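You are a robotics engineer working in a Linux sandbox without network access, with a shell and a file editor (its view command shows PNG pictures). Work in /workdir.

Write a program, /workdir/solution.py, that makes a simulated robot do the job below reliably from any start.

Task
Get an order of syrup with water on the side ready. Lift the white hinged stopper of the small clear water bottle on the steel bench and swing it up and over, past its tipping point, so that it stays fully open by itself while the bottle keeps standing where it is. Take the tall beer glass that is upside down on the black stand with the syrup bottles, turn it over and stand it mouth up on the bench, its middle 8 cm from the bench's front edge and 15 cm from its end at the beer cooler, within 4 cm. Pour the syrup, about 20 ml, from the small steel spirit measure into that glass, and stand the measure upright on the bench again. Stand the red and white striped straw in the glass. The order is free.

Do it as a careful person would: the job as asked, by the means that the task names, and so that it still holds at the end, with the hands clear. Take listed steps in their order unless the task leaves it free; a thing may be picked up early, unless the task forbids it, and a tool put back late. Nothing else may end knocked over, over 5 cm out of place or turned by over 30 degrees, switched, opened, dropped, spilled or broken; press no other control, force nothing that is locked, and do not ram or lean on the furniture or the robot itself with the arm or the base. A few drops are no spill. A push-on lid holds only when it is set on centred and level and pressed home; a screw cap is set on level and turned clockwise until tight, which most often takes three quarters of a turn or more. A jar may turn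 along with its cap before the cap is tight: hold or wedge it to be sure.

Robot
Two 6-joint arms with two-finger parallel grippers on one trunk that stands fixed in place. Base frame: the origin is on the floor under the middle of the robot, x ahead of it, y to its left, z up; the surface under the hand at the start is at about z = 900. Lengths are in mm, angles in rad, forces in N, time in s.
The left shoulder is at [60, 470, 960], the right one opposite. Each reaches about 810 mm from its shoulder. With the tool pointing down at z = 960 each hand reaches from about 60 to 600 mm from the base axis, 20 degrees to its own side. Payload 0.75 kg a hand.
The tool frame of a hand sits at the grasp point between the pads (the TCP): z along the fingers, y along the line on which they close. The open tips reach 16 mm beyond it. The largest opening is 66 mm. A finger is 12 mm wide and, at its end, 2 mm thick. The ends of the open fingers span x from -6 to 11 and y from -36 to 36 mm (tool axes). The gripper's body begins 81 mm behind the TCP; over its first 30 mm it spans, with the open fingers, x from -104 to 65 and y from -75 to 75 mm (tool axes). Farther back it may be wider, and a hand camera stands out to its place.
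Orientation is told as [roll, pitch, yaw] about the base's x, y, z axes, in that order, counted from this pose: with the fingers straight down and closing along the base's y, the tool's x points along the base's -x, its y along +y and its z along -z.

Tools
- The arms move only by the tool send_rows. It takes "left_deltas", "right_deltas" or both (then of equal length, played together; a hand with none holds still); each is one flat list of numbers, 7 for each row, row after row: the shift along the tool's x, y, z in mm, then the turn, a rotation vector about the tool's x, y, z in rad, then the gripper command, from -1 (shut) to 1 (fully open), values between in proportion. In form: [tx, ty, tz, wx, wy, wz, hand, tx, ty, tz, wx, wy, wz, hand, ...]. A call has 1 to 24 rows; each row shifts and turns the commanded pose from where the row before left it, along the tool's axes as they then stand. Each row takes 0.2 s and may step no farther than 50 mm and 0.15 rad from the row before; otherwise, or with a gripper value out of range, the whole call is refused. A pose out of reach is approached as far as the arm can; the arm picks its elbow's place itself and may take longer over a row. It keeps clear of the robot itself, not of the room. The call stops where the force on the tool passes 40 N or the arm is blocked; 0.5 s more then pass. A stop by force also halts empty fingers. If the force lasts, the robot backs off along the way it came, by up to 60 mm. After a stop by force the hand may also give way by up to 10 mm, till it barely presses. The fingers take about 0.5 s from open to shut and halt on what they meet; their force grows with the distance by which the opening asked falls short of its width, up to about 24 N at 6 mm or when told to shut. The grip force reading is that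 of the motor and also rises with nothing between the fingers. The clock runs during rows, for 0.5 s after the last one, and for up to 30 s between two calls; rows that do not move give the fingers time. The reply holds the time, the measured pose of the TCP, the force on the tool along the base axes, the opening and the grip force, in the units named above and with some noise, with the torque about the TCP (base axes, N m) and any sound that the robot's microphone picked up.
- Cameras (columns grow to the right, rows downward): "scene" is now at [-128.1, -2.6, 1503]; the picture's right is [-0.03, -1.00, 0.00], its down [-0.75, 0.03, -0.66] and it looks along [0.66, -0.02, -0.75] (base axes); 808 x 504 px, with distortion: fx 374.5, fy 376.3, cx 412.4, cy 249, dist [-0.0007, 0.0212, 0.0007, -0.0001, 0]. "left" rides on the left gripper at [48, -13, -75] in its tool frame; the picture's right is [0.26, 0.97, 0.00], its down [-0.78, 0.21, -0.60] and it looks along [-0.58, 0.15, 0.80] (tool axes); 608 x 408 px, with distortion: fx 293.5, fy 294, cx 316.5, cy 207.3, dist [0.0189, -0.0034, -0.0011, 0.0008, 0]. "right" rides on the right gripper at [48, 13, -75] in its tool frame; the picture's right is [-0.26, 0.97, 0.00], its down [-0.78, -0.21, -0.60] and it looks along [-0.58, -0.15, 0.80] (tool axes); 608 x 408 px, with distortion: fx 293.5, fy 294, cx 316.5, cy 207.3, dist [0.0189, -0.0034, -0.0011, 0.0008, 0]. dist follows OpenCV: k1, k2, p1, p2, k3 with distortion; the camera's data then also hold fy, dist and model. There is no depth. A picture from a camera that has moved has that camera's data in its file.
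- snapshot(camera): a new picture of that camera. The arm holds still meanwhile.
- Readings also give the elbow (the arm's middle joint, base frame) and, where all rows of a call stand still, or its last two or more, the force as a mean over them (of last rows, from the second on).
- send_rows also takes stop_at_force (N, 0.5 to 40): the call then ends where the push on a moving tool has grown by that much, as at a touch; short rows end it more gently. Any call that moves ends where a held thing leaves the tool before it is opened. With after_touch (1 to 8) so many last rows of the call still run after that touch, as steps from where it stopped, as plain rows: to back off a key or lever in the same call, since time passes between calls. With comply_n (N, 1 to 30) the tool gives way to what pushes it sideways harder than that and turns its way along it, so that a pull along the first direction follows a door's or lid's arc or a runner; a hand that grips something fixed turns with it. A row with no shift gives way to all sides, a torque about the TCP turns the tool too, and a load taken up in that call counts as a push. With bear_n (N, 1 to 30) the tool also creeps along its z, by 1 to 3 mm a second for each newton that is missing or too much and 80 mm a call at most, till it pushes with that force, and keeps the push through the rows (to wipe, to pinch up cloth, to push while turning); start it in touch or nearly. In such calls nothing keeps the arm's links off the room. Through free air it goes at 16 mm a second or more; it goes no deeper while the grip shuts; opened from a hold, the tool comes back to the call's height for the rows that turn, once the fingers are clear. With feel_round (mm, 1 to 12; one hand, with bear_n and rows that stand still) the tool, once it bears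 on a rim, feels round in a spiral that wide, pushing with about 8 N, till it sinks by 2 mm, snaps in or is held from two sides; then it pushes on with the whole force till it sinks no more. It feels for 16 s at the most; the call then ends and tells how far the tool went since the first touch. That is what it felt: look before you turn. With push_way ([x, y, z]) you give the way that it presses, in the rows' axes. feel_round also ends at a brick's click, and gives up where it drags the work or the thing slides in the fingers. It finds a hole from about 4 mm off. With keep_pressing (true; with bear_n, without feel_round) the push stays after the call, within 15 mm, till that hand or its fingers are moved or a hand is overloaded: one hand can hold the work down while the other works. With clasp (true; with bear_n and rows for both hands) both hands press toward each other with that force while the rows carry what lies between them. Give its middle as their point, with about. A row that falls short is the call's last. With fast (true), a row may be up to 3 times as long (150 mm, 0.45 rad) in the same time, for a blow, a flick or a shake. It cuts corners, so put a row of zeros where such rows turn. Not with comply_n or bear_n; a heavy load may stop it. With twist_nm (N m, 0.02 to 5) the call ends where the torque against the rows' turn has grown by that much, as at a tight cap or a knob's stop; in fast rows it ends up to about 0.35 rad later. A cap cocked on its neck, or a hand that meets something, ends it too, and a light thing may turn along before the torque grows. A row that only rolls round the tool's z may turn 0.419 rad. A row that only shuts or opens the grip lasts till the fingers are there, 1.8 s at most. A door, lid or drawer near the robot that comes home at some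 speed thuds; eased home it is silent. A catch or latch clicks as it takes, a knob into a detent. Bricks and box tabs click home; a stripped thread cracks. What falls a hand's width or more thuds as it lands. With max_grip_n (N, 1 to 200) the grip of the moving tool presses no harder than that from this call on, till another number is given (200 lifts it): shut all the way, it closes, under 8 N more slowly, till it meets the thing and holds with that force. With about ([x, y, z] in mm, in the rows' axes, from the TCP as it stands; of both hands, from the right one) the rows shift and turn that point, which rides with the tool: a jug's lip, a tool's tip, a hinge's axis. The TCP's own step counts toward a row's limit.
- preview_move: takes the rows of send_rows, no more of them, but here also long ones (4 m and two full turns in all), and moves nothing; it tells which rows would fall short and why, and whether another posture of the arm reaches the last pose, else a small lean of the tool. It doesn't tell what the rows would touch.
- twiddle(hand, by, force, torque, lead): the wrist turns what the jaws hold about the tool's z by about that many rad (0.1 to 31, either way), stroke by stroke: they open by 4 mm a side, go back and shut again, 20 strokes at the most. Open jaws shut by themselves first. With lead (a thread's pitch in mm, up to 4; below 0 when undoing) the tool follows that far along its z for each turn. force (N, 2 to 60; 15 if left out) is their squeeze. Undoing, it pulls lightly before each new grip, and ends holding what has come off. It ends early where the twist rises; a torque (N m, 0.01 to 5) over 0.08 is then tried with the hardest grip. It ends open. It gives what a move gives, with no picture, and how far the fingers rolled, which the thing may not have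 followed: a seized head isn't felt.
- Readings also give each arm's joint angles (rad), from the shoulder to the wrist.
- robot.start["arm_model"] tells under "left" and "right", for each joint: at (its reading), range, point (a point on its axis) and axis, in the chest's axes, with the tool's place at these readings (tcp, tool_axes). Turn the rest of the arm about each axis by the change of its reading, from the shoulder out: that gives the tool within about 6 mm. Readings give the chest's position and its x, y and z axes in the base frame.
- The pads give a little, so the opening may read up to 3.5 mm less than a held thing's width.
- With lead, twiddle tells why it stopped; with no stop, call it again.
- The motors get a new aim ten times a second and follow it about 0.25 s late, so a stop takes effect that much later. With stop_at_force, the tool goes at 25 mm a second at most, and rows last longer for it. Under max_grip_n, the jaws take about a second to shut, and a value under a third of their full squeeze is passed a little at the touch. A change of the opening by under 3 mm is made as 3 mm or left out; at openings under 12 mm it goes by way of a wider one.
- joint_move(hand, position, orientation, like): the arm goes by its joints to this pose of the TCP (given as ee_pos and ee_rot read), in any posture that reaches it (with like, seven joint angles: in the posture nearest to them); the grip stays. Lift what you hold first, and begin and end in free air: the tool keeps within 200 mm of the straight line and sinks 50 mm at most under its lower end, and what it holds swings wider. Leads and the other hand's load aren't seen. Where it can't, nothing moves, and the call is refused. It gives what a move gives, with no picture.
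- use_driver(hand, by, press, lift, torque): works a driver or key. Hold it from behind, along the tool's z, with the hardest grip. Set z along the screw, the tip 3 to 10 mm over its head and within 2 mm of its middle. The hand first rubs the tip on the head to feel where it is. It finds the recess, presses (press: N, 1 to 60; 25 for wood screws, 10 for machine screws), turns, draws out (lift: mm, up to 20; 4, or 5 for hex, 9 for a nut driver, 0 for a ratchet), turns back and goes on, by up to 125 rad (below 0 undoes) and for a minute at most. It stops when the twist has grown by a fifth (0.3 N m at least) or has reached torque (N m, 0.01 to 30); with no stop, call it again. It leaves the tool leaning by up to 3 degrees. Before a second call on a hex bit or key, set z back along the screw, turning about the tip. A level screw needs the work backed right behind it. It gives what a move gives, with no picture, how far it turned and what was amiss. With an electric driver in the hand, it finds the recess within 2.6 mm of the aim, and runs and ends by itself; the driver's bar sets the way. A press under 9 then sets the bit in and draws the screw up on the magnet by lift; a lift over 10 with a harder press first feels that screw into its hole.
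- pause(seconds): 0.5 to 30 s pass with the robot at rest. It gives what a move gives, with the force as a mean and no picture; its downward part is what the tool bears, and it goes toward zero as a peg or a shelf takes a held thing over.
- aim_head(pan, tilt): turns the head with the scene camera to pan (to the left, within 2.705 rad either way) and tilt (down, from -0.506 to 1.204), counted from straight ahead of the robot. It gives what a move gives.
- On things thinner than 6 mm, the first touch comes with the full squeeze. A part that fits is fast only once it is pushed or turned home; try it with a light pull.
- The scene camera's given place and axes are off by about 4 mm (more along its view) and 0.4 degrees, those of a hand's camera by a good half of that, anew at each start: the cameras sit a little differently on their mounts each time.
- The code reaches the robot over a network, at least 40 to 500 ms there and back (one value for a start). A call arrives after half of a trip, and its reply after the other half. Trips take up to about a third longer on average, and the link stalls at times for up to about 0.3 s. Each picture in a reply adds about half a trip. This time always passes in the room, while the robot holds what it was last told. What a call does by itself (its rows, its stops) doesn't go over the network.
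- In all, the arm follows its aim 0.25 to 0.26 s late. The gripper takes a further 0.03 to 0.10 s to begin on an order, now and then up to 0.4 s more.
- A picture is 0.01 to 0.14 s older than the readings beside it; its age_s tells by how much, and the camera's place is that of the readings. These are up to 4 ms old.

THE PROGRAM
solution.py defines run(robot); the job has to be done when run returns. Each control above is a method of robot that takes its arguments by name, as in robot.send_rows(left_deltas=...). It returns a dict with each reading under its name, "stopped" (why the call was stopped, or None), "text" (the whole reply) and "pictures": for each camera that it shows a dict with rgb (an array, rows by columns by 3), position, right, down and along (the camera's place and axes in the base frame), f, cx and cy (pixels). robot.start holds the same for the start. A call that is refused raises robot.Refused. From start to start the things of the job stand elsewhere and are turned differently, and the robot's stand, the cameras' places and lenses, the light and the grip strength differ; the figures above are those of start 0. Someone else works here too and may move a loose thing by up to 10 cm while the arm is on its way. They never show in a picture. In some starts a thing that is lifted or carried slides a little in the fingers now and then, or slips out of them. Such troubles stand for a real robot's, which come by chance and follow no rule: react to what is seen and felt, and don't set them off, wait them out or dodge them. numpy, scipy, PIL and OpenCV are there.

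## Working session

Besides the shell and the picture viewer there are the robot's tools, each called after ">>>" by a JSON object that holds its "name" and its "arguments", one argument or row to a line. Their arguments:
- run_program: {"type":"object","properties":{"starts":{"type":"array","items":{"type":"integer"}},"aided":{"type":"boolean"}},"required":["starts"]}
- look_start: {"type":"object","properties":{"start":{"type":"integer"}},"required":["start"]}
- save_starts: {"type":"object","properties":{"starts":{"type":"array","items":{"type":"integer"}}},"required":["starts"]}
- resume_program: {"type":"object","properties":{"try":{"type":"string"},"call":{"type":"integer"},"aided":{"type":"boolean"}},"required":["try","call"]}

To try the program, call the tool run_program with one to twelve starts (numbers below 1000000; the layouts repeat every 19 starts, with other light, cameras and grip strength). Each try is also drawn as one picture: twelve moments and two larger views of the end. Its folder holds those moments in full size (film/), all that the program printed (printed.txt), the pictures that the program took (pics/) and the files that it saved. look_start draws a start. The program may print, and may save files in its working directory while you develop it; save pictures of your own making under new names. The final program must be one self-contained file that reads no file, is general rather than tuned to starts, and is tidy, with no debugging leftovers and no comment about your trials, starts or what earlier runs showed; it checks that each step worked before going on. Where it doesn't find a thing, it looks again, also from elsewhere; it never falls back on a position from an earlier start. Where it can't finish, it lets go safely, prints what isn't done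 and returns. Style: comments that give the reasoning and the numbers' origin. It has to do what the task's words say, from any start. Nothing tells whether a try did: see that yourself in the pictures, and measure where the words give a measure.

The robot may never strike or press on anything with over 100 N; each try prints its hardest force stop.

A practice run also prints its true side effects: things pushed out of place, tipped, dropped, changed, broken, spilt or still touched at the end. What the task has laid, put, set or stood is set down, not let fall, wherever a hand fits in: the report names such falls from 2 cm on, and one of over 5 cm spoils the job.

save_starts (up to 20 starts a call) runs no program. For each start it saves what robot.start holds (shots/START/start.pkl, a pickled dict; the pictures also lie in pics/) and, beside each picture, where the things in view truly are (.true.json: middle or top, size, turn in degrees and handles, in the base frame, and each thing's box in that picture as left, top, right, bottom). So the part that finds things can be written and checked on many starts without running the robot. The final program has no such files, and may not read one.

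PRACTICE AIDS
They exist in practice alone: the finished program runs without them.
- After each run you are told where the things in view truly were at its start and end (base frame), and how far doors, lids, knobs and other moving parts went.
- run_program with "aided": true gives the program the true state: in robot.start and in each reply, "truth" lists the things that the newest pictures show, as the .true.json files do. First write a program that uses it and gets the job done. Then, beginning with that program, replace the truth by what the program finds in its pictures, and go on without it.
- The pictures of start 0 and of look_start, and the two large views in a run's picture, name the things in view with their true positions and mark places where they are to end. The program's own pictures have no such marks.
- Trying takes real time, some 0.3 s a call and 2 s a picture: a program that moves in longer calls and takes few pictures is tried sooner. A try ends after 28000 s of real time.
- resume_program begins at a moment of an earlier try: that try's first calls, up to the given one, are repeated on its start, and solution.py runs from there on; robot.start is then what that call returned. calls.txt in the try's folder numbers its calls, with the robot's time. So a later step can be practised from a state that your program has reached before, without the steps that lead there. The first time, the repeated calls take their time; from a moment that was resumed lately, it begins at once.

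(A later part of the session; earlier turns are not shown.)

>>> {"name": "run_program", "arguments": {
  "starts": [114,115,116,117,118,119,120,121,122,123,124,125],
  "aided": true
}}

```text
start 114: the program ran to its end; ended at 463 s after 227 calls; force stops 0; side effects: none; picture: runs/022_start114/film.png
truly, at the start (base frame, mm): swing stopper middle [448.0, -70.0, 1143.0], turned to 0.0 degrees (shut 0.0, open 125.0); tall beer glass middle [538.0, 401.0, 979.0], turned 75.0 degrees; steel work bench top [620.0, -510.0, 900.0], turned -90.0 degrees; spirit measure middle [501.0, 23.0, 944.0], turned -48.0 degrees; paper straw middle [313.0, -32.0, 903.0], turned -31.0 degrees; black steel stand middle [733.0, 570.0, 450.0], turned -90.0 degrees; water flow lever middle [435.0, 513.0, 1274.0], turned to 80.0 degrees (shut 0.0, open 90.0); faceted tumbler middle [396.0, 551.0, 1021.0], turned -80.0 degrees; chilled water tap handle middle [403.0, 548.0, 1339.0], turned to 0.0 degrees (shut 0.0, open 48.0); paper towel middle [419.0, 588.0, 971.0], its own corners [[346.0, 725.0, 973.0], [346.0, 469.0, 947.0], [492.0, 462.0, 950.0], [492.0, 725.0, 974.0]], 96% lying open; drip tray grid middle [419.0, 601.0, 970.0], turned -90.0 degrees; beer tap handle middle [403.0, 633.0, 1345.0], turned to 0.0 degrees (shut 0.0, open 48.0); syrup bottle cap middle [616.0, 381.0, 1206.0], turned -48.0 degrees; bar spoon middle [535.0, -410.0, 904.0], turned -90.0 degrees; peach syrup bottle middle [616.0, 381.0, 1058.0], turned -48.0 degrees; braided beer hose middle [402.0, 462.0, 768.0]
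truly, at the end (base frame, mm): swing stopper middle [427.0, -67.0, 1088.0], turned to 125.0 degrees (shut 0.0, open 125.0); tall beer glass middle [341.0, 84.0, 979.0], turned -10.0 degrees; spirit measure middle [446.0, 151.0, 944.0], turned -26.0 degrees; paper straw middle [332.0, 91.0, 1010.0], turned -42.0 degrees; black steel stand middle [733.0, 570.0, 450.0], turned -90.0 degrees; small water bottle middle [453.0, -69.0, 1023.0], turned -94.0 degrees; syrup bottle cap middle [616.0, 381.0, 1206.0], turned -48.0 degrees; card reader cancel key middle [555.0, 156.0, 925.0], slid to -0.0 (shut 0.0, open 2.0); card reader zero key middle [557.0, 140.0, 925.0], slid to -0.0 (shut 0.0, open 2.0); card reader seven key middle [571.0, 158.0, 928.0], slid to -0.0 (shut 0.0, open 2.0); card reader enter key middle [559.0, 123.0, 925.0], slid to -0.0 (shut 0.0, open 2.0); chilled water tap handle middle [403.0, 548.0, 1339.0], turned to 0.0 degrees (shut 0.0, open 48.0); card reader eight key middle [573.0, 142.0, 928.0], slid to -0.0 (shut 0.0, open 2.0); card reader four key middle [587.0, 161.0, 931.0], slid to -0.0 (shut 0.0, open 2.0); peach syrup bottle middle [616.0, 381.0, 1058.0], turned -48.0 degrees; card reader nine key middle [576.0, 126.0, 928.0], slid to -0.0 (shut 0.0, open 2.0)
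truly, parts that move: swing stopper turns from 0 (shut) to 125 (open) degrees: 0 at the start, 0 to 125 on the way, 125 at the end; water flow lever turns from 0 (shut) to 90 (open) degrees: 80 at the start, 80 to 80 on the way, 80 at the end; chilled water tap handle turns from 0 (shut) to 48 (open) degrees: 0 at the start, 0 to 0 on the way, 0 at the end; beer tap handle turns from 0 (shut) to 48 (open) degrees: 0 at the start, 0 to 0 on the way, 0 at the end; card reader cancel key slides from 0 (shut) to 2 (open) mm: -0 at the start, -0 to -0 on the way, -0 at the end; top drawer slides from 0 (shut) to 475 (open) mm: 0 at the start, 0 to 0 on the way, 0 at the end; card reader zero key slides from 0 (shut) to 2 (open) mm: -0 at the start, -0 to -0 on the way, -0 at the end; card reader enter key slides from 0 (shut) to 2 (open) mm: -0 at the start, -0 to -0 on the way, -0 at the end
The order is ready.

start 115: the program ran to its end; ended at 493 s after 200 calls; force stops 0; side effects: none; picture: runs/022_start115/film.png
truly, at the start (base frame, mm): swing stopper middle [448.0, -20.0, 1143.0], turned to 0.0 degrees (shut 0.0, open 125.0); tall beer glass middle [538.0, 451.0, 979.0], turned 75.0 degrees; steel work bench top [620.0, -460.0, 900.0], turned -90.0 degrees; spirit measure middle [461.0, 195.0, 944.0], turned 128.0 degrees; paper straw middle [378.0, -102.0, 903.0], turned 169.0 degrees; black steel stand middle [733.0, 620.0, 450.0], turned -90.0 degrees; water flow lever middle [435.0, 563.0, 1274.0], turned to 80.0 degrees (shut 0.0, open 90.0); faceted tumbler middle [396.0, 601.0, 1021.0], turned -80.0 degrees; chilled water tap handle middle [403.0, 598.0, 1339.0], turned to 0.0 degrees (shut 0.0, open 48.0); paper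 towel middle [419.0, 638.0, 971.0], its own corners [[346.0, 775.0, 973.0], [346.0, 519.0, 947.0], [492.0, 512.0, 950.0], [492.0, 775.0, 974.0]], 96% lying open; drip tray grid middle [419.0, 651.0, 970.0], turned -90.0 degrees; beer tap handle middle [403.0, 683.0, 1345.0], turned to 0.0 degrees (shut 0.0, open 48.0); syrup bottle cap middle [616.0, 431.0, 1206.0], turned -48.0 degrees; peach syrup bottle middle [616.0, 431.0, 1058.0], turned -48.0 degrees; bar spoon middle [535.0, -360.0, 904.0], turned -90.0 degrees; syrup bottle cap middle [701.0, 432.0, 1206.0], turned -28.0 degrees
truly, at the end (base frame, mm): swing stopper middle [423.0, -20.0, 1088.0], turned to 125.0 degrees (shut 0.0, open 125.0); tall beer glass middle [336.0, 137.0, 979.0], turned -5.0 degrees; spirit measure middle [460.0, 194.0, 944.0], turned 129.0 degrees; paper straw middle [327.0, 131.0, 1010.0], turned -153.0 degrees; black steel stand middle [733.0, 620.0, 450.0], turned -90.0 degrees; small water bottle middle [450.0, -21.0, 1023.0], turned -91.0 degrees; syrup bottle cap middle [616.0, 431.0, 1206.0], turned -48.0 degrees; card reader cancel key middle [555.0, 206.0, 925.0], slid to -0.0 (shut 0.0, open 2.0); card reader zero key middle [557.0, 190.0, 925.0], slid to -0.0 (shut 0.0, open 2.0); card reader seven key middle [571.0, 208.0, 928.0], slid to -0.0 (shut 0.0, open 2.0); chilled water tap handle middle [403.0, 598.0, 1339.0], turned to 0.0 degrees (shut 0.0, open 48.0); card reader enter key middle [559.0, 173.0, 925.0], slid to -0.0 (shut 0.0, open 2.0); card reader eight key middle [573.0, 192.0, 928.0], slid to -0.0 (shut 0.0, open 2.0); peach syrup bottle middle [616.0, 431.0, 1058.0], turned -48.0 degrees; faceted tumbler middle [396.0, 601.0, 1021.0], turned -80.0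 degrees; card reader four key middle [587.0, 211.0, 931.0], slid to -0.0 (shut 0.0, open 2.0)
truly, parts that move: swing stopper turns from 0 (shut) to 125 (open) degrees: 0 at the start, 0 to 125 on the way, 125 at the end; water flow lever turns from 0 (shut) to 90 (open) degrees: 80 at the start, 80 to 80 on the way, 80 at the end; chilled water tap handle turns from 0 (shut) to 48 (open) degrees: 0 at the start, 0 to 0 on the way, 0 at the end; beer tap handle turns from 0 (shut) to 48 (open) degrees: 0 at the start, 0 to 0 on the way, 0 at the end; card reader zero key slides from 0 (shut) to 2 (open) mm: -0 at the start, -0 to -0 on the way, -0 at the end; card reader enter key slides from 0 (shut) to 2 (open) mm: -0 at the start, -0 to -0 on the way, -0 at the end; card reader seven key slides from 0 (shut) to 2 (open) mm: -0 at the start, -0 to -0 on the way, -0 at the end; card reader eight key slides from 0 (shut) to 2 (open) mm: -0 at the start, -0 to -0 on the way, -0 at the end
The order is ready.

start 116: the program ran to its end; ended at 406 s after 185 calls; force stops 0; side effects: none; picture: runs/022_start116/film.png
truly, at the start (base frame, mm): swing stopper middle [448.0, 30.0, 1143.0], turned to 0.0 degrees (shut 0.0, open 125.0); tall beer glass middle [538.0, 501.0, 979.0], turned 75.0 degrees; steel work bench top [620.0, -410.0, 900.0], turned -90.0 degrees; spirit measure middle [441.0, 231.0, 944.0], turned 62.0 degrees; paper straw middle [279.0, -98.0, 903.0], turned 102.0 degrees; black steel stand middle [733.0, 670.0, 450.0], turned -90.0 degrees; faceted tumbler middle [396.0, 651.0, 1021.0], turned -80.0 degrees; paper towel middle [419.0, 688.0, 971.0], its own corners [[346.0, 825.0, 973.0], [346.0, 569.0,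 947.0], [492.0, 562.0, 950.0], [492.0, 825.0, 974.0]], 96% lying open; syrup bottle cap middle [616.0, 481.0, 1206.0], turned -48.0 degrees; drip tray grid middle [419.0, 701.0, 970.0], turned -90.0 degrees; peach syrup bottle middle [616.0, 481.0, 1058.0], turned -48.0 degrees; bar spoon middle [535.0, -310.0, 904.0], turned -90.0 degrees; syrup bottle cap middle [701.0, 482.0, 1206.0], turned -28.0 degrees; card reader cancel key middle [555.0, 256.0, 925.0], slid to -0.0 (shut 0.0, open 2.0); card reader seven key middle [571.0, 258.0, 928.0], slid to -0.0 (shut 0.0, open 2.0); card reader zero key middle [557.0, 240.0, 925.0], slid to -0.0 (shut 0.0, open 2.0)
truly, at the end (base frame, mm): swing stopper middle [421.0, 26.0, 1088.0], turned to 125.0 degrees (shut 0.0, open 125.0); tall beer glass middle [335.0, 184.0, 979.0], turned -2.0 degrees; spirit measure middle [441.0, 230.0, 944.0], turned 64.0 degrees; paper straw middle [329.0, 178.0, 1009.0], turned -133.0 degrees; black steel stand middle [733.0, 670.0, 450.0], turned -90.0 degrees; small water bottle middle [448.0, 25.0, 1023.0], turned -92.0 degrees; syrup bottle cap middle [616.0, 481.0, 1206.0], turned -48.0 degrees; card reader cancel key middle [555.0, 256.0, 925.0], slid to -0.0 (shut 0.0, open 2.0); card reader zero key middle [557.0, 240.0, 925.0], slid to -0.0 (shut 0.0, open 2.0); card reader seven key middle [571.0, 258.0, 928.0], slid to -0.0 (shut 0.0, open 2.0); card reader enter key middle [559.0, 223.0, 925.0], slid to -0.0 (shut 0.0, open 2.0); chilled water tap handle middle [403.0, 648.0, 1339.0], turned to 0.0 degrees (shut 0.0, open 48.0); card reader eight key middle [573.0, 242.0, 928.0], slid to -0.0 (shut 0.0, open 2.0); card reader four key middle [587.0, 261.0, 931.0], slid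 to -0.0 (shut 0.0, open 2.0); peach syrup bottle middle [616.0, 481.0, 1058.0], turned -48.0 degrees; card reader nine key middle [576.0, 226.0, 928.0], slid to -0.0 (shut 0.0, open 2.0)
truly, parts that move: swing stopper turns from 0 (shut) to 125 (open) degrees: 0 at the start, 0 to 125 on the way, 125 at the end; card reader cancel key slides from 0 (shut) to 2 (open) mm: -0 at the start, -0 to -0 on the way, -0 at the end; card reader seven key slides from 0 (shut) to 2 (open) mm: -0 at the start, -0 to -0 on the way, -0 at the end; card reader zero key slides from 0 (shut) to 2 (open) mm: -0 at the start, -0 to -0 on the way, -0 at the end; card reader enter key slides from 0 (shut) to 2 (open) mm: -0 at the start, -0 to -0 on the way, -0 at the end; kitchen scale tare button slides from 0 (shut) to 2 (open) mm: -0 at the start, -0 to -0 on the way, -0 at the end; card reader eight key slides from 0 (shut) to 2 (open) mm: -0 at the start, -0 to -0 on the way, -0 at the end; card reader four key slides from 0 (shut) to 2 (open) mm: -0 at the start, -0 to -0 on the way, -0 at the end
The order is ready.

start 117: the program ran to its end; ended at 452 s after 202 calls; force stops 0; side effects: none; picture: runs/022_start117/film.png
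truly, at the start (base frame, mm): swing stopper middle [498.0, 30.0, 1143.0], turned to 0.0 degrees (shut 0.0, open 125.0); tall beer glass middle [588.0, 501.0, 979.0], turned 75.0 degrees; steel work bench top [670.0, -410.0, 900.0], turned -90.0 degrees; spirit measure middle [535.0, 261.0, 944.0], turned -91.0 degrees; paper straw middle [431.0, -44.0, 903.0], turned -7.0 degrees; black steel stand middle [784.0, 670.0, 450.0], turned -90.0 degrees; water flow lever middle [485.0, 613.0, 1274.0], turned to 80.0 degrees (shut 0.0, open 90.0); faceted tumbler middle [446.0, 651.0, 1021.0], turned -80.0 degrees; chilled water tap handle middle [453.0, 648.0, 1339.0], turned to 0.0 degrees (shut 0.0, open 48.0); paper towel middle [469.0, 688.0, 971.0], its own corners [[396.0, 825.0, 973.0], [396.0, 569.0, 947.0], [542.0, 562.0, 950.0], [542.0, 825.0, 974.0]], 96% lying open; drip tray grid middle [469.0, 701.0, 970.0], turned -90.0 degrees; beer tap handle middle [453.0, 733.0, 1345.0], turned to 0.0 degrees (shut 0.0, open 48.0); syrup bottle cap middle [666.0, 481.0, 1206.0], turned -48.0 degrees; peach syrup bottle middle [666.0, 481.0, 1058.0], turned -48.0 degrees; bar spoon middle [585.0, -310.0, 904.0], turned -90.0 degrees; braided beer hose middle [452.0, 562.0, 768.0]
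truly, at the end (base frame, mm): swing stopper middle [473.0, 32.0, 1088.0], turned to 125.0 degrees (shut 0.0, open 125.0); tall beer glass middle [389.0, 187.0, 979.0], turned 1.0 degrees; spirit measure middle [536.0, 259.0, 944.0], turned -81.0 degrees; paper straw middle [382.0, 180.0, 1010.0], turned 48.0 degrees; black steel stand middle [784.0, 670.0, 450.0], turned -90.0 degrees; small water bottle middle [500.0, 31.0, 1023.0], turned -93.0 degrees; syrup bottle cap middle [666.0, 481.0, 1206.0], turned -48.0 degrees; card reader cancel key middle [605.0, 256.0, 925.0], slid to -0.0 (shut 0.0, open 2.0); card reader zero key middle [607.0, 240.0, 925.0], slid to -0.0 (shut 0.0, open 2.0); card reader seven key middle [621.0, 258.0, 928.0], slid to -0.0 (shut 0.0, open 2.0); chilled water tap handle middle [453.0, 648.0, 1339.0], turned to 0.0 degrees (shut 0.0, open 48.0); card reader enter key middle [609.0, 223.0, 925.0], slid to -0.0 (shut 0.0, open 2.0); card reader eight key middle [623.0, 242.0, 928.0], slid to -0.0 (shut 0.0, open 2.0); peach syrup bottle middle [666.0, 481.0, 1058.0], turned -48.0 degrees; card reader four key middle [637.0, 261.0, 931.0], slid to -0.0 (shut 0.0, open 2.0); faceted tumbler middle [446.0, 651.0, 1021.0], turned -80.0 degrees
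truly, parts that move: swing stopper turns from 0 (shut) to 125 (open) degrees: 0 at the start, 0 to 125 on the way, 125 at the end; water flow lever turns from 0 (shut) to 90 (open) degrees: 80 at the start, 80 to 80 on the way, 80 at the end; chilled water tap handle turns from 0 (shut) to 48 (open) degrees: 0 at the start, 0 to 0 on the way, 0 at the end; beer tap handle turns from 0 (shut) to 48 (open) degrees: 0 at the start, 0 to 0 on the way, 0 at the end; card reader cancel key slides from 0 (shut) to 2 (open) mm: -0 at the start, -0 to -0 on the way, -0 at the end; card reader zero key slides from 0 (shut) to 2 (open) mm: -0 at the start, -0 to -0 on the way, -0 at the end; card reader enter key slides from 0 (shut) to 2 (open) mm: -0 at the start, -0 to -0 on the way, -0 at the end; card reader seven key slides from 0 (shut) to 2 (open) mm: -0 at the start, -0 to -0 on the way, -0 at the end
Breaking off stand_straw: the fingers shut to 0.0 mm, so not on the straw.
The order is ready.

start 118: the program ran to its end; ended at 418 s after 187 calls; force stops 0; side effects: none; picture: runs/022_start118/film.png
truly, at the start (base frame, mm): swing stopper middle [448.0, -20.0, 1143.0], turned to 0.0 degrees (shut 0.0, open 125.0); tall beer glass middle [538.0, 451.0, 979.0], turned 75.0 degrees; steel work bench top [620.0, -460.0, 900.0], turned -90.0 degrees; spirit measure middle [435.0, 143.0, 944.0], turned -109.0 degrees; paper straw middle [323.0, -140.0, 903.0], turned 12.0 degrees; black steel stand middle [733.0, 620.0, 450.0], turned -90.0 degrees; faceted tumbler middle [396.0, 601.0, 1021.0], turned -80.0 degrees; chilled water tap handle middle [403.0, 598.0, 1339.0], turned to 0.0 degrees (shut 0.0, open 48.0); paper towel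 middle [419.0, 638.0, 971.0], its own corners [[346.0, 775.0, 973.0], [346.0, 519.0, 947.0], [492.0, 512.0, 950.0], [492.0, 775.0, 974.0]], 96% lying open; drip tray grid middle [419.0, 651.0, 970.0], turned -90.0 degrees; beer tap handle middle [403.0, 683.0, 1345.0], turned to 0.0 degrees (shut 0.0, open 48.0); syrup bottle cap middle [616.0, 431.0, 1206.0], turned -48.0 degrees; peach syrup bottle middle [616.0, 431.0, 1058.0], turned -48.0 degrees; bar spoon middle [535.0, -360.0, 904.0], turned -90.0 degrees; syrup bottle cap middle [701.0, 432.0, 1206.0], turned -28.0 degrees; braided beer hose middle [402.0, 512.0, 768.0]
truly, at the end (base frame, mm): swing stopper middle [422.0, -21.0, 1088.0], turned to 125.0 degrees (shut 0.0, open 125.0); tall beer glass middle [340.0, 138.0, 979.0], turned -4.0 degrees; spirit measure middle [445.0, 202.0, 944.0], turned -84.0 degrees; paper straw middle [332.0, 131.0, 1010.0], turned 33.0 degrees; black steel stand middle [733.0, 620.0, 450.0], turned -90.0 degrees; small water bottle middle [449.0, -22.0, 1023.0], turned -91.0 degrees; syrup bottle cap middle [616.0, 431.0, 1206.0], turned -48.0 degrees; card reader cancel key middle [555.0, 206.0, 925.0], slid to -0.0 (shut 0.0, open 2.0); card reader zero key middle [557.0, 190.0, 925.0], slid to -0.0 (shut 0.0, open 2.0); card reader seven key middle [571.0, 208.0, 928.0], slid to -0.0 (shut 0.0, open 2.0); card reader enter key middle [559.0, 173.0, 925.0], slid to -0.0 (shut 0.0, open 2.0); chilled water tap handle middle [403.0, 598.0, 1339.0], turned to 0.0 degrees (shut 0.0, open 48.0); card reader eight key middle [573.0, 192.0, 928.0], slid to -0.0 (shut 0.0, open 2.0); card reader four key middle [587.0, 211.0, 931.0], slid to -0.0 (shut 0.0, open 2.0); peach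 syrup bottle middle [616.0, 431.0, 1058.0], turned -48.0 degrees; card reader nine key middle [576.0, 176.0, 928.0], slid to -0.0 (shut 0.0, open 2.0)
truly, parts that move: swing stopper turns from 0 (shut) to 125 (open) degrees: 0 at the start, 0 to 125 on the way, 125 at the end; chilled water tap handle turns from 0 (shut) to 48 (open) degrees: 0 at the start, 0 to 0 on the way, 0 at the end; beer tap handle turns from 0 (shut) to 48 (open) degrees: 0 at the start, 0 to 0 on the way, 0 at the end; card reader cancel key slides from 0 (shut) to 2 (open) mm: -0 at the start, -0 to -0 on the way, -0 at the end; card reader zero key slides from 0 (shut) to 2 (open) mm: -0 at the start, -0 to -0 on the way, -0 at the end; card reader enter key slides from 0 (shut) to 2 (open) mm: -0 at the start, -0 to -0 on the way, -0 at the end; card reader seven key slides from 0 (shut) to 2 (open) mm: -0 at the start, -0 to -0 on the way, -0 at the end; card reader eight key slides from 0 (shut) to 2 (open) mm: -0 at the start, -0 to -0 on the way, -0 at the end
The order is ready.

start 119: the program ran to its end; ended at 500 s after 215 calls; force stops 0; side effects: none; picture: runs/022_start119/film.png
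truly, at the start (base frame, mm): swing stopper middle [448.0, -20.0, 1143.0], turned to 0.0 degrees (shut 0.0, open 125.0); tall beer glass middle [538.0, 451.0, 979.0], turned 75.0 degrees; steel work bench top [620.0, -460.0, 900.0], turned -90.0 degrees; spirit measure middle [338.0, 64.0, 944.0], turned 94.0 degrees; paper straw middle [322.0, -163.0, 903.0], turned -11.0 degrees; black steel stand middle [733.0, 620.0, 450.0], turned -90.0 degrees; faceted tumbler middle [396.0, 601.0, 1021.0], turned -80.0 degrees; chilled water tap handle middle [403.0, 598.0, 1339.0], turned to 0.0 degrees (shut 0.0, open 48.0); paper towel middle [419.0, 638.0, 971.0], its own corners [[346.0, 775.0, 973.0], [346.0, 519.0, 947.0], [492.0, 512.0, 950.0], [492.0, 775.0, 974.0]], 96% lying open; drip tray grid middle [419.0, 651.0, 970.0], turned -90.0 degrees; beer tap handle middle [403.0, 683.0, 1345.0], turned to 0.0 degrees (shut 0.0, open 48.0); syrup bottle cap middle [616.0, 431.0, 1206.0], turned -48.0 degrees; peach syrup bottle middle [616.0, 431.0, 1058.0], turned -48.0 degrees; bar spoon middle [535.0, -360.0, 904.0], turned -90.0 degrees; syrup bottle cap middle [701.0, 432.0, 1206.0], turned -28.0 degrees; braided beer hose middle [402.0, 512.0, 768.0]
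truly, at the end (base frame, mm): swing stopper middle [420.0, -23.0, 1088.0], turned to 125.0 degrees (shut 0.0, open 125.0); tall beer glass middle [341.0, 138.0, 979.0], turned -5.0 degrees; spirit measure middle [449.0, 202.0, 944.0], turned 135.0 degrees; paper straw middle [322.0, -163.0, 903.0], turned -11.0 degrees; black steel stand middle [733.0, 620.0, 450.0], turned -90.0 degrees; small water bottle middle [446.0, -24.0, 1023.0], turned -92.0 degrees; syrup bottle cap middle [616.0, 431.0, 1206.0], turned -48.0 degrees; card reader cancel key middle [555.0, 206.0, 925.0], slid to -0.0 (shut 0.0, open 2.0); card reader zero key middle [557.0, 190.0, 925.0], slid to -0.0 (shut 0.0, open 2.0); card reader seven key middle [571.0, 208.0, 928.0], slid to -0.0 (shut 0.0, open 2.0); card reader enter key middle [559.0, 173.0, 925.0], slid to -0.0 (shut 0.0, open 2.0); chilled water tap handle middle [403.0, 598.0, 1339.0], turned to 0.0 degrees (shut 0.0, open 48.0); card reader eight key middle [573.0, 192.0, 928.0], slid to -0.0 (shut 0.0, open 2.0); peach syrup bottle middle [616.0, 431.0, 1058.0], turned -48.0 degrees; card reader four key middle [587.0, 211.0, 931.0], slid to -0.0 (shut 0.0, open 2.0); faceted tumbler middle [396.0, 601.0, 1021.0], turned -80.0 degrees
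truly, parts that move: swing stopper turns from 0 (shut) to 125 (open) degrees: 0 at the start, 0 to 125 on the way, 125 at the end; chilled water tap handle turns from 0 (shut) to 48 (open) degrees: 0 at the start, 0 to 0 on the way, 0 at the end; beer tap handle turns from 0 (shut) to 48 (open) degrees: 0 at the start, 0 to 0 on the way, 0 at the end; water flow lever turns from 0 (shut) to 90 (open) degrees: 80 at the start, 80 to 80 on the way, 80 at the end; card reader cancel key slides from 0 (shut) to 2 (open) mm: -0 at the start, -0 to -0 on the way, -0 at the end; card reader zero key slides from 0 (shut) to 2 (open) mm: -0 at the start, -0 to -0 on the way, -0 at the end; card reader enter key slides from 0 (shut) to 2 (open) mm: -0 at the start, -0 to -0 on the way, -0 at the end; card reader seven key slides from 0 (shut) to 2 (open) mm: -0 at the start, -0 to -0 on the way, -0 at the end
Not done: the straw stands in the glass.

start 120: the program ran to its end; ended at 395 s after 190 calls; force stops 0; side effects: none; picture: runs/022_start120/film.png
truly, at the start (base frame, mm): swing stopper middle [448.0, -20.0, 1143.0], turned to 0.0 degrees (shut 0.0, open 125.0); tall beer glass middle [538.0, 451.0, 979.0], turned 75.0 degrees; steel work bench top [620.0, -460.0, 900.0], turned -90.0 degrees; spirit measure middle [486.0, 144.0, 944.0], turned 93.0 degrees; paper straw middle [325.0, 38.0, 903.0], turned 8.0 degrees; black steel stand middle [733.0, 620.0, 450.0], turned -90.0 degrees; water flow lever middle [435.0, 563.0, 1274.0], turned to 80.0 degrees (shut 0.0, open 90.0); faceted tumbler middle [396.0, 601.0, 1021.0], turned -80.0 degrees; chilled water tap handle middle [403.0, 598.0, 1339.0], turned to 0.0 degrees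 (shut 0.0, open 48.0); paper towel middle [419.0, 638.0, 971.0], its own corners [[346.0, 775.0, 973.0], [346.0, 519.0, 947.0], [492.0, 512.0, 950.0], [492.0, 775.0, 974.0]], 96% lying open; drip tray grid middle [419.0, 651.0, 970.0], turned -90.0 degrees; syrup bottle cap middle [616.0, 431.0, 1206.0], turned -48.0 degrees; peach syrup bottle middle [616.0, 431.0, 1058.0], turned -48.0 degrees; bar spoon middle [535.0, -360.0, 904.0], turned -90.0 degrees; syrup bottle cap middle [701.0, 432.0, 1206.0], turned -28.0 degrees; braided beer hose middle [402.0, 512.0, 768.0]
truly, at the end (base frame, mm): swing stopper middle [421.0, -18.0, 1088.0], turned to 125.0 degrees (shut 0.0, open 125.0); tall beer glass middle [340.0, 138.0, 979.0], turned 0.0 degrees; spirit measure middle [445.0, 206.0, 944.0], turned 91.0 degrees; paper straw middle [330.0, 132.0, 1010.0], turned 28.0 degrees; black steel stand middle [733.0, 620.0, 450.0], turned -90.0 degrees; small water bottle middle [448.0, -20.0, 1023.0], turned -92.0 degrees; syrup bottle cap middle [616.0, 431.0, 1206.0], turned -48.0 degrees; card reader cancel key middle [555.0, 206.0, 925.0], slid to -0.0 (shut 0.0, open 2.0); card reader zero key middle [557.0, 190.0, 925.0], slid to -0.0 (shut 0.0, open 2.0); card reader seven key middle [571.0, 208.0, 928.0], slid to -0.0 (shut 0.0, open 2.0); chilled water tap handle middle [403.0, 598.0, 1339.0], turned to 0.0 degrees (shut 0.0, open 48.0); card reader enter key middle [559.0, 173.0, 925.0], slid to -0.0 (shut 0.0, open 2.0); card reader eight key middle [573.0, 192.0, 928.0], slid to -0.0 (shut 0.0, open 2.0); peach syrup bottle middle [616.0, 431.0, 1058.0], turned -48.0 degrees; faceted tumbler middle [396.0, 601.0, 1021.0], turned -80.0 degrees; card reader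 four key middle [587.0, 211.0, 931.0], slid to -0.0 (shut 0.0, open 2.0)
truly, parts that move: swing stopper turns from 0 (shut) to 125 (open) degrees: 0 at the start, 0 to 125 on the way, 125 at the end; water flow lever turns from 0 (shut) to 90 (open) degrees: 80 at the start, 80 to 80 on the way, 80 at the end; chilled water tap handle turns from 0 (shut) to 48 (open) degrees: 0 at the start, 0 to 0 on the way, 0 at the end; beer tap handle turns from 0 (shut) to 48 (open) degrees: 0 at the start, 0 to 0 on the way, 0 at the end; card reader cancel key slides from 0 (shut) to 2 (open) mm: -0 at the start, -0 to -0 on the way, -0 at the end; card reader zero key slides from 0 (shut) to 2 (open) mm: -0 at the start, -0 to -0 on the way, -0 at the end; top drawer slides from 0 (shut) to 475 (open) mm: 0 at the start, 0 to 0 on the way, 0 at the end; card reader seven key slides from 0 (shut) to 2 (open) mm: -0 at the start, -0 to -0 on the way, -0 at the end
The order is ready.

start 121: the program ran to its end; ended at 396 s after 174 calls; force stops 0; side effects: none; picture: runs/022_start121/film.png
truly, at the start (base frame, mm): swing stopper middle [448.0, 30.0, 1143.0], turned to 0.0 degrees (shut 0.0, open 125.0); tall beer glass middle [538.0, 501.0, 979.0], turned 75.0 degrees; steel work bench top [620.0, -410.0, 900.0], turned -90.0 degrees; spirit measure middle [363.0, 100.0, 944.0], turned -124.0 degrees; paper straw middle [419.0, -93.0, 903.0], turned -167.0 degrees; black steel stand middle [733.0, 670.0, 450.0], turned -90.0 degrees; faceted tumbler middle [396.0, 651.0, 1021.0], turned -80.0 degrees; paper towel middle [419.0, 688.0, 971.0], its own corners [[346.0, 825.0, 973.0], [346.0, 569.0, 947.0], [492.0, 562.0, 950.0],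 [492.0, 825.0, 974.0]], 96% lying open; syrup bottle cap middle [616.0, 481.0, 1206.0], turned -48.0 degrees; drip tray grid middle [419.0, 701.0, 970.0], turned -90.0 degrees; peach syrup bottle middle [616.0, 481.0, 1058.0], turned -48.0 degrees; bar spoon middle [535.0, -310.0, 904.0], turned -90.0 degrees; syrup bottle cap middle [701.0, 482.0, 1206.0], turned -28.0 degrees; card reader cancel key middle [555.0, 256.0, 925.0], slid to -0.0 (shut 0.0, open 2.0); card reader seven key middle [571.0, 258.0, 928.0], slid to -0.0 (shut 0.0, open 2.0); braided beer hose middle [402.0, 562.0, 768.0]
truly, at the end (base frame, mm): swing stopper middle [424.0, 30.0, 1088.0], turned to 125.0 degrees (shut 0.0, open 125.0); tall beer glass middle [340.0, 187.0, 979.0], turned -11.0 degrees; spirit measure middle [363.0, 100.0, 944.0], turned -122.0 degrees; paper straw middle [362.0, -160.0, 903.0], turned -167.0 degrees; black steel stand middle [733.0, 670.0, 450.0], turned -90.0 degrees; small water bottle middle [451.0, 29.0, 1023.0], turned -92.0 degrees; syrup bottle cap middle [616.0, 481.0, 1206.0], turned -48.0 degrees; card reader cancel key middle [555.0, 256.0, 925.0], slid to -0.0 (shut 0.0, open 2.0); card reader zero key middle [557.0, 240.0, 925.0], slid to -0.0 (shut 0.0, open 2.0); card reader seven key middle [571.0, 258.0, 928.0], slid to -0.0 (shut 0.0, open 2.0); card reader enter key middle [559.0, 223.0, 925.0], slid to -0.0 (shut 0.0, open 2.0); card reader eight key middle [573.0, 242.0, 928.0], slid to -0.0 (shut 0.0, open 2.0); chilled water tap handle middle [403.0, 648.0, 1339.0], turned to 0.0 degrees (shut 0.0, open 48.0); peach syrup bottle middle [616.0, 481.0, 1058.0], turned -48.0 degrees; card reader four key middle [587.0, 261.0, 931.0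], slid to -0.0 (shut 0.0, open 2.0); card reader nine key middle [576.0, 226.0, 928.0], slid to -0.0 (shut 0.0, open 2.0)
truly, parts that move: swing stopper turns from 0 (shut) to 125 (open) degrees: 0 at the start, 0 to 125 on the way, 125 at the end; card reader cancel key slides from 0 (shut) to 2 (open) mm: -0 at the start, -0 to -0 on the way, -0 at the end; card reader seven key slides from 0 (shut) to 2 (open) mm: -0 at the start, -0 to -0 on the way, -0 at the end; card reader zero key slides from 0 (shut) to 2 (open) mm: -0 at the start, -0 to -0 on the way, -0 at the end; card reader enter key slides from 0 (shut) to 2 (open) mm: -0 at the start, -0 to -0 on the way, -0 at the end; kitchen scale tare button slides from 0 (shut) to 2 (open) mm: -0 at the start, -0 to -0 on the way, -0 at the end; card reader eight key slides from 0 (shut) to 2 (open) mm: -0 at the start, -0 to -0 on the way, -0 at the end; card reader four key slides from 0 (shut) to 2 (open) mm: -0 at the start, -0 to -0 on the way, -0 at the end
Breaking off stand_straw: the fingers shut to 0.0 mm, so not on the straw.
Not done: the straw stands in the glass.

start 122: the program ran to its end; ended at 478 s after 208 calls; force stops 0; side effects: none; picture: runs/022_start122/film.png
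truly, at the start (base frame, mm): swing stopper middle [498.0, -20.0, 1143.0], turned to 0.0 degrees (shut 0.0, open 125.0); tall beer glass middle [588.0, 451.0, 979.0], turned 75.0 degrees; steel work bench top [670.0, -460.0, 900.0], turned -90.0 degrees; spirit measure middle [502.0, 73.0, 944.0], turned -46.0 degrees; paper straw middle [354.0, -115.0, 903.0], turned -133.0 degrees; black steel stand middle [784.0, 620.0, 450.0], turned -90.0 degrees; water flow lever middle [485.0, 563.0, 1274.0], turned to 80.0 degrees (shut 0.0, open 90.0); faceted tumbler middle [446.0, 601.0, 1021.0], turned -80.0 degrees; chilled water tap handle middle [453.0, 598.0, 1339.0], turned to 0.0 degrees (shut 0.0, open 48.0); paper towel middle [469.0, 638.0, 971.0], its own corners [[396.0, 775.0, 973.0], [396.0, 519.0, 947.0], [542.0, 512.0, 950.0], [542.0, 775.0, 974.0]], 96% lying open; drip tray grid middle [469.0, 651.0, 970.0], turned -90.0 degrees; beer tap handle middle [453.0, 683.0, 1345.0], turned to 0.0 degrees (shut 0.0, open 48.0); syrup bottle cap middle [666.0, 431.0, 1206.0], turned -48.0 degrees; bar spoon middle [585.0, -360.0, 904.0], turned -90.0 degrees; peach syrup bottle middle [666.0, 431.0, 1058.0], turned -48.0 degrees; braided beer hose middle [452.0, 512.0, 768.0]
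truly, at the end (base frame, mm): swing stopper middle [472.0, -19.0, 1088.0], turned to 125.0 degrees (shut 0.0, open 125.0); tall beer glass middle [389.0, 143.0, 979.0], turned -3.0 degrees; spirit measure middle [498.0, 202.0, 944.0], turned -45.0 degrees; paper straw middle [380.0, 136.0, 1010.0], turned -141.0 degrees; black steel stand middle [784.0, 620.0, 450.0], turned -90.0 degrees; small water bottle middle [498.0, -21.0, 1023.0], turned -94.0 degrees; syrup bottle cap middle [666.0, 431.0, 1206.0], turned -48.0 degrees; card reader cancel key middle [605.0, 206.0, 925.0], slid to -0.0 (shut 0.0, open 2.0); card reader zero key middle [607.0, 190.0, 925.0], slid to -0.0 (shut 0.0, open 2.0); card reader seven key middle [621.0, 208.0, 928.0], slid to -0.0 (shut 0.0, open 2.0); chilled water tap handle middle [453.0, 598.0, 1339.0], turned to 0.0 degrees (shut 0.0, open 48.0); card reader enter key middle [609.0, 173.0, 925.0], slid to -0.0 (shut 0.0, open 2.0); card reader eight key middle [623.0, 192.0, 928.0], slid to -0.0 (shut 0.0, open 2.0); peach syrup bottle middle [666.0, 431.0, 1058.0], turned -48.0 degrees; card reader four key middle [637.0, 211.0, 931.0], slid to -0.0 (shut 0.0, open 2.0); faceted tumbler middle [446.0, 601.0, 1021.0], turned -80.0 degrees
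truly, parts that move: swing stopper turns from 0 (shut) to 125 (open) degrees: 0 at the start, 0 to 125 on the way, 125 at the end; water flow lever turns from 0 (shut) to 90 (open) degrees: 80 at the start, 80 to 80 on the way, 80 at the end; chilled water tap handle turns from 0 (shut) to 48 (open) degrees: 0 at the start, 0 to 0 on the way, 0 at the end; beer tap handle turns from 0 (shut) to 48 (open) degrees: 0 at the start, 0 to 0 on the way, 0 at the end; card reader cancel key slides from 0 (shut) to 2 (open) mm: -0 at the start, -0 to -0 on the way, -0 at the end; card reader zero key slides from 0 (shut) to 2 (open) mm: -0 at the start, -0 to -0 on the way, -0 at the end; card reader enter key slides from 0 (shut) to 2 (open) mm: -0 at the start, -0 to -0 on the way, -0 at the end; card reader eight key slides from 0 (shut) to 2 (open) mm: -0 at the start, -0 to -0 on the way, -0 at the end
The order is ready.

start 123: the program ran to its end; ended at 531 s after 251 calls; force stops 0; side effects: none; picture: runs/022_start123/film.png
truly, at the start (base frame, mm): swing stopper middle [498.0, -20.0, 1143.0], turned to 0.0 degrees (shut 0.0, open 125.0); tall beer glass middle [588.0, 451.0, 979.0], turned 75.0 degrees; steel work bench top [670.0, -460.0, 900.0], turned -90.0 degrees; spirit measure middle [463.0, 65.0, 944.0], turned 157.0 degrees; paper straw middle [369.0, -175.0, 903.0], turned -141.0 degrees; black steel stand middle [784.0, 620.0, 450.0], turned -90.0 degrees; water flow lever middle [485.0, 563.0, 1274.0], turned to 80.0 degrees (shut 0.0, open 90.0); faceted tumbler middle [446.0, 601.0, 1021.0], turned -80.0 degrees; paper towel middle [469.0, 638.0, 971.0], its own corners [[396.0, 775.0, 973.0], [396.0, 519.0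, 947.0], [542.0, 512.0, 950.0], [542.0, 775.0, 974.0]], 96% lying open; drip tray grid middle [469.0, 651.0, 970.0], turned -90.0 degrees; syrup bottle cap middle [666.0, 431.0, 1206.0], turned -48.0 degrees; bar spoon middle [585.0, -360.0, 904.0], turned -90.0 degrees; peach syrup bottle middle [666.0, 431.0, 1058.0], turned -48.0 degrees; braided beer hose middle [452.0, 512.0, 768.0]; bucket bail middle [406.0, 645.0, 771.0], turned to -0.0 degrees (shut 0.0, open 170.0)
truly, at the end (base frame, mm): swing stopper middle [467.0, -25.0, 1088.0], turned to 125.0 degrees (shut 0.0, open 125.0); tall beer glass middle [390.0, 138.0, 979.0], turned -3.0 degrees; spirit measure middle [499.0, 202.0, 944.0], turned 178.0 degrees; paper straw middle [383.0, 132.0, 1010.0], turned 38.0 degrees; black steel stand middle [784.0, 620.0, 450.0], turned -90.0 degrees; small water bottle middle [494.0, -27.0, 1023.0], turned -92.0 degrees; syrup bottle cap middle [666.0, 431.0, 1206.0], turned -48.0 degrees; card reader cancel key middle [605.0, 206.0, 925.0], slid to -0.0 (shut 0.0, open 2.0); card reader zero key middle [607.0, 190.0, 925.0], slid to -0.0 (shut 0.0, open 2.0); card reader seven key middle [621.0, 208.0, 928.0], slid to -0.0 (shut 0.0, open 2.0); chilled water tap handle middle [453.0, 598.0, 1339.0], turned to 0.0 degrees (shut 0.0, open 48.0); card reader enter key middle [609.0, 173.0, 925.0], slid to -0.0 (shut 0.0, open 2.0); card reader eight key middle [623.0, 192.0, 928.0], slid to -0.0 (shut 0.0, open 2.0); peach syrup bottle middle [666.0, 431.0, 1058.0], turned -48.0 degrees; card reader four key middle [637.0, 211.0, 931.0], slid to -0.0 (shut 0.0, open 2.0); faceted tumbler middle [446.0, 601.0, 1021.0], turned -80.0 degrees
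truly, parts that move: swing stopper turns from 0 (shut) to 125 (open) degrees: 0 at the start, 0 to 125 on the way, 125 at the end; water flow lever turns from 0 (shut) to 90 (open) degrees: 80 at the start, 80 to 80 on the way, 80 at the end; bucket bail turns from 0 (shut) to 170 (open) degrees: -0 at the start, -0 to -0 on the way, -0 at the end; chilled water tap handle turns from 0 (shut) to 48 (open) degrees: 0 at the start, 0 to 0 on the way, 0 at the end; card reader cancel key slides from 0 (shut) to 2 (open) mm: -0 at the start, -0 to -0 on the way, -0 at the end; card reader zero key slides from 0 (shut) to 2 (open) mm: -0 at the start, -0 to -0 on the way, -0 at the end; card reader enter key slides from 0 (shut) to 2 (open) mm: -0 at the start, -0 to -0 on the way, -0 at the end; card reader seven key slides from 0 (shut) to 2 (open) mm: -0 at the start, -0 to -0 on the way, -0 at the end
Breaking off stand_straw: the fingers shut to 0.0 mm, so not on the straw.
Breaking off stand_straw: the right arm has no way to [ 447. -197.  912.].
The order is ready.

start 124: the program ran to its end; ended at 455 s after 199 calls; force stops 0; side effects: none; picture: runs/022_start124/film.png
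truly, at the start (base frame, mm): swing stopper middle [448.0, -20.0, 1143.0], turned to 0.0 degrees (shut 0.0, open 125.0); tall beer glass middle [538.0, 451.0, 979.0], turned 75.0 degrees; steel work bench top [620.0, -460.0, 900.0], turned -90.0 degrees; spirit measure middle [436.0, 194.0, 944.0], turned 106.0 degrees; paper straw middle [285.0, -140.0, 903.0], turned 96.0 degrees; black steel stand middle [733.0, 620.0, 450.0], turned -90.0 degrees; faceted tumbler middle [396.0, 601.0, 1021.0], turned -80.0 degrees; chilled water tap handle middle [403.0, 598.0, 1339.0], turned to 0.0 degrees (shut 0.0, open 48.0); paper towel middle [419.0, 638.0, 971.0], its own corners [[346.0, 775.0, 973.0], [346.0, 519.0, 947.0], [492.0, 512.0, 950.0], [492.0, 775.0, 974.0]], 96% lying open; drip tray grid middle [419.0, 651.0, 970.0], turned -90.0 degrees; syrup bottle cap middle [616.0, 431.0, 1206.0], turned -48.0 degrees; peach syrup bottle middle [616.0, 431.0, 1058.0], turned -48.0 degrees; bar spoon middle [535.0, -360.0, 904.0], turned -90.0 degrees; syrup bottle cap middle [701.0, 432.0, 1206.0], turned -28.0 degrees; braided beer hose middle [402.0, 512.0, 768.0]; tongs middle [625.0, -436.0, 915.0], turned -90.0 degrees
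truly, at the end (base frame, mm): swing stopper middle [422.0, -21.0, 1088.0], turned to 125.0 degrees (shut 0.0, open 125.0); tall beer glass middle [340.0, 137.0, 979.0], turned -2.0 degrees; spirit measure middle [436.0, 192.0, 944.0], turned 107.0 degrees; paper straw middle [332.0, 131.0, 1010.0], turned -137.0 degrees; black steel stand middle [733.0, 620.0, 450.0], turned -90.0 degrees; small water bottle middle [449.0, -22.0, 1023.0], turned -91.0 degrees; syrup bottle cap middle [616.0, 431.0, 1206.0], turned -48.0 degrees; card reader cancel key middle [555.0, 206.0, 925.0], slid to -0.0 (shut 0.0, open 2.0); card reader zero key middle [557.0, 190.0, 925.0], slid to -0.0 (shut 0.0, open 2.0); card reader seven key middle [571.0, 208.0, 928.0], slid to -0.0 (shut 0.0, open 2.0); card reader enter key middle [559.0, 173.0, 925.0], slid to -0.0 (shut 0.0, open 2.0); chilled water tap handle middle [403.0, 598.0, 1339.0], turned to 0.0 degrees (shut 0.0, open 48.0); card reader eight key middle [573.0, 192.0, 928.0], slid to -0.0 (shut 0.0, open 2.0); peach syrup bottle middle [616.0, 431.0, 1058.0], turned -48.0 degrees; card reader four key middle [587.0, 211.0, 931.0], slid to -0.0 (shut 0.0, open 2.0); faceted tumbler middle [396.0, 601.0, 1021.0], turned -80.0 degrees
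truly, parts that move: swing stopper turns from 0 (shut) to 125 (open) degrees: 0 at the start, 0 to 125 on the way, 125 at the end; chilled water tap handle turns from 0 (shut) to 48 (open) degrees: 0 at the start, 0 to 0 on the way, 0 at the end; beer tap handle turns from 0 (shut) to 48 (open) degrees: 0 at the start, 0 to 0 on the way, 0 at the end; card reader cancel key slides from 0 (shut) to 2 (open) mm: -0 at the start, -0 to -0 on the way, -0 at the end; card reader zero key slides from 0 (shut) to 2 (open) mm: -0 at the start, -0 to -0 on the way, -0 at the end; card reader enter key slides from 0 (shut) to 2 (open) mm: -0 at the start, -0 to -0 on the way, -0 at the end; card reader seven key slides from 0 (shut) to 2 (open) mm: -0 at the start, -0 to -0 on the way, -0 at the end; card reader eight key slides from 0 (shut) to 2 (open) mm: -0 at the start, -0 to -0 on the way, -0 at the end
The order is ready.

start 125: the program ran to its end; ended at 418 s after 186 calls; force stops 0; side effects: none; picture: runs/022_start125/film.png
truly, at the start (base frame, mm): swing stopper middle [548.0, -20.0, 1143.0], turned to 0.0 degrees (shut 0.0, open 125.0); tall beer glass middle [638.0, 451.0, 979.0], turned 75.0 degrees; steel work bench top [720.0, -460.0, 900.0], turned -90.0 degrees; spirit measure middle [557.0, 175.0, 944.0], turned -104.0 degrees; paper straw middle [499.0, -156.0, 903.0], turned -39.0 degrees; black steel stand middle [834.0, 620.0, 450.0], turned -90.0 degrees; faceted tumbler middle [496.0, 601.0, 1021.0], turned -80.0 degrees; water flow lever middle [535.0, 563.0, 1274.0], turned to 80.0 degrees (shut 0.0, open 90.0); chilled water tap handle middle [503.0, 598.0, 1339.0], turned to 0.0 degrees (shut 0.0, open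 48.0); beer flow lever middle [535.0, 648.0, 1274.0], turned to 80.0 degrees (shut 0.0, open 90.0); paper towel middle [519.0, 638.0, 971.0], its own corners [[446.0, 775.0, 973.0], [446.0, 519.0, 947.0], [592.0, 512.0, 950.0], [592.0, 775.0, 974.0]], 96% lying open; drip tray grid middle [519.0, 651.0, 970.0], turned -90.0 degrees; beer tap handle middle [503.0, 683.0, 1345.0], turned to 0.0 degrees (shut 0.0, open 48.0); syrup bottle cap middle [716.0, 431.0, 1206.0], turned -48.0 degrees; bar spoon middle [635.0, -360.0, 904.0], turned -90.0 degrees; peach syrup bottle middle [716.0, 431.0, 1058.0], turned -48.0 degrees
truly, at the end (base frame, mm): swing stopper middle [526.0, -17.0, 1088.0], turned to 125.0 degrees (shut 0.0, open 125.0); tall beer glass middle [438.0, 138.0, 979.0], turned 0.0 degrees; spirit measure middle [558.0, 175.0, 944.0], turned -103.0 degrees; paper straw middle [431.0, 132.0, 1009.0], turned 31.0 degrees; black steel stand middle [834.0, 620.0, 450.0], turned -90.0 degrees; small water bottle middle [553.0, -19.0, 1023.0], turned -93.0 degrees; syrup bottle cap middle [716.0, 431.0, 1206.0], turned -48.0 degrees; card reader cancel key middle [655.0, 206.0, 925.0], slid to -0.0 (shut 0.0, open 2.0); card reader zero key middle [657.0, 190.0, 925.0], slid to -0.0 (shut 0.0, open 2.0); card reader seven key middle [671.0, 208.0, 928.0], slid to -0.0 (shut 0.0, open 2.0); chilled water tap handle middle [503.0, 598.0, 1339.0], turned to 0.0 degrees (shut 0.0, open 48.0); card reader enter key middle [659.0, 173.0, 925.0], slid to -0.0 (shut 0.0, open 2.0); card reader eight key middle [673.0, 192.0, 928.0], slid to -0.0 (shut 0.0, open 2.0); peach syrup bottle middle [716.0, 431.0, 1058.0], turned -48.0 degrees; card reader four key middle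 [687.0, 211.0, 931.0], slid to -0.0 (shut 0.0, open 2.0); faceted tumbler middle [496.0, 601.0, 1021.0], turned -80.0 degrees
truly, parts that move: swing stopper turns from 0 (shut) to 125 (open) degrees: 0 at the start, 0 to 125 on the way, 125 at the end; water flow lever turns from 0 (shut) to 90 (open) degrees: 80 at the start, 80 to 80 on the way, 80 at the end; chilled water tap handle turns from 0 (shut) to 48 (open) degrees: 0 at the start, 0 to 0 on the way, 0 at the end; beer flow lever turns from 0 (shut) to 90 (open) degrees: 80 at the start, 80 to 80 on the way, 80 at the end; beer tap handle turns from 0 (shut) to 48 (open) degrees: 0 at the start, 0 to 0 on the way, 0 at the end; card reader enter key slides from 0 (shut) to 2 (open) mm: -0 at the start, -0 to -0 on the way, -0 at the end; card reader seven key slides from 0 (shut) to 2 (open) mm: -0 at the start, -0 to -0 on the way, -0 at the end; card reader eight key slides from 0 (shut) to 2 (open) mm: -0 at the start, -0 to -0 on the way, -0 at the end
The order is ready.
```

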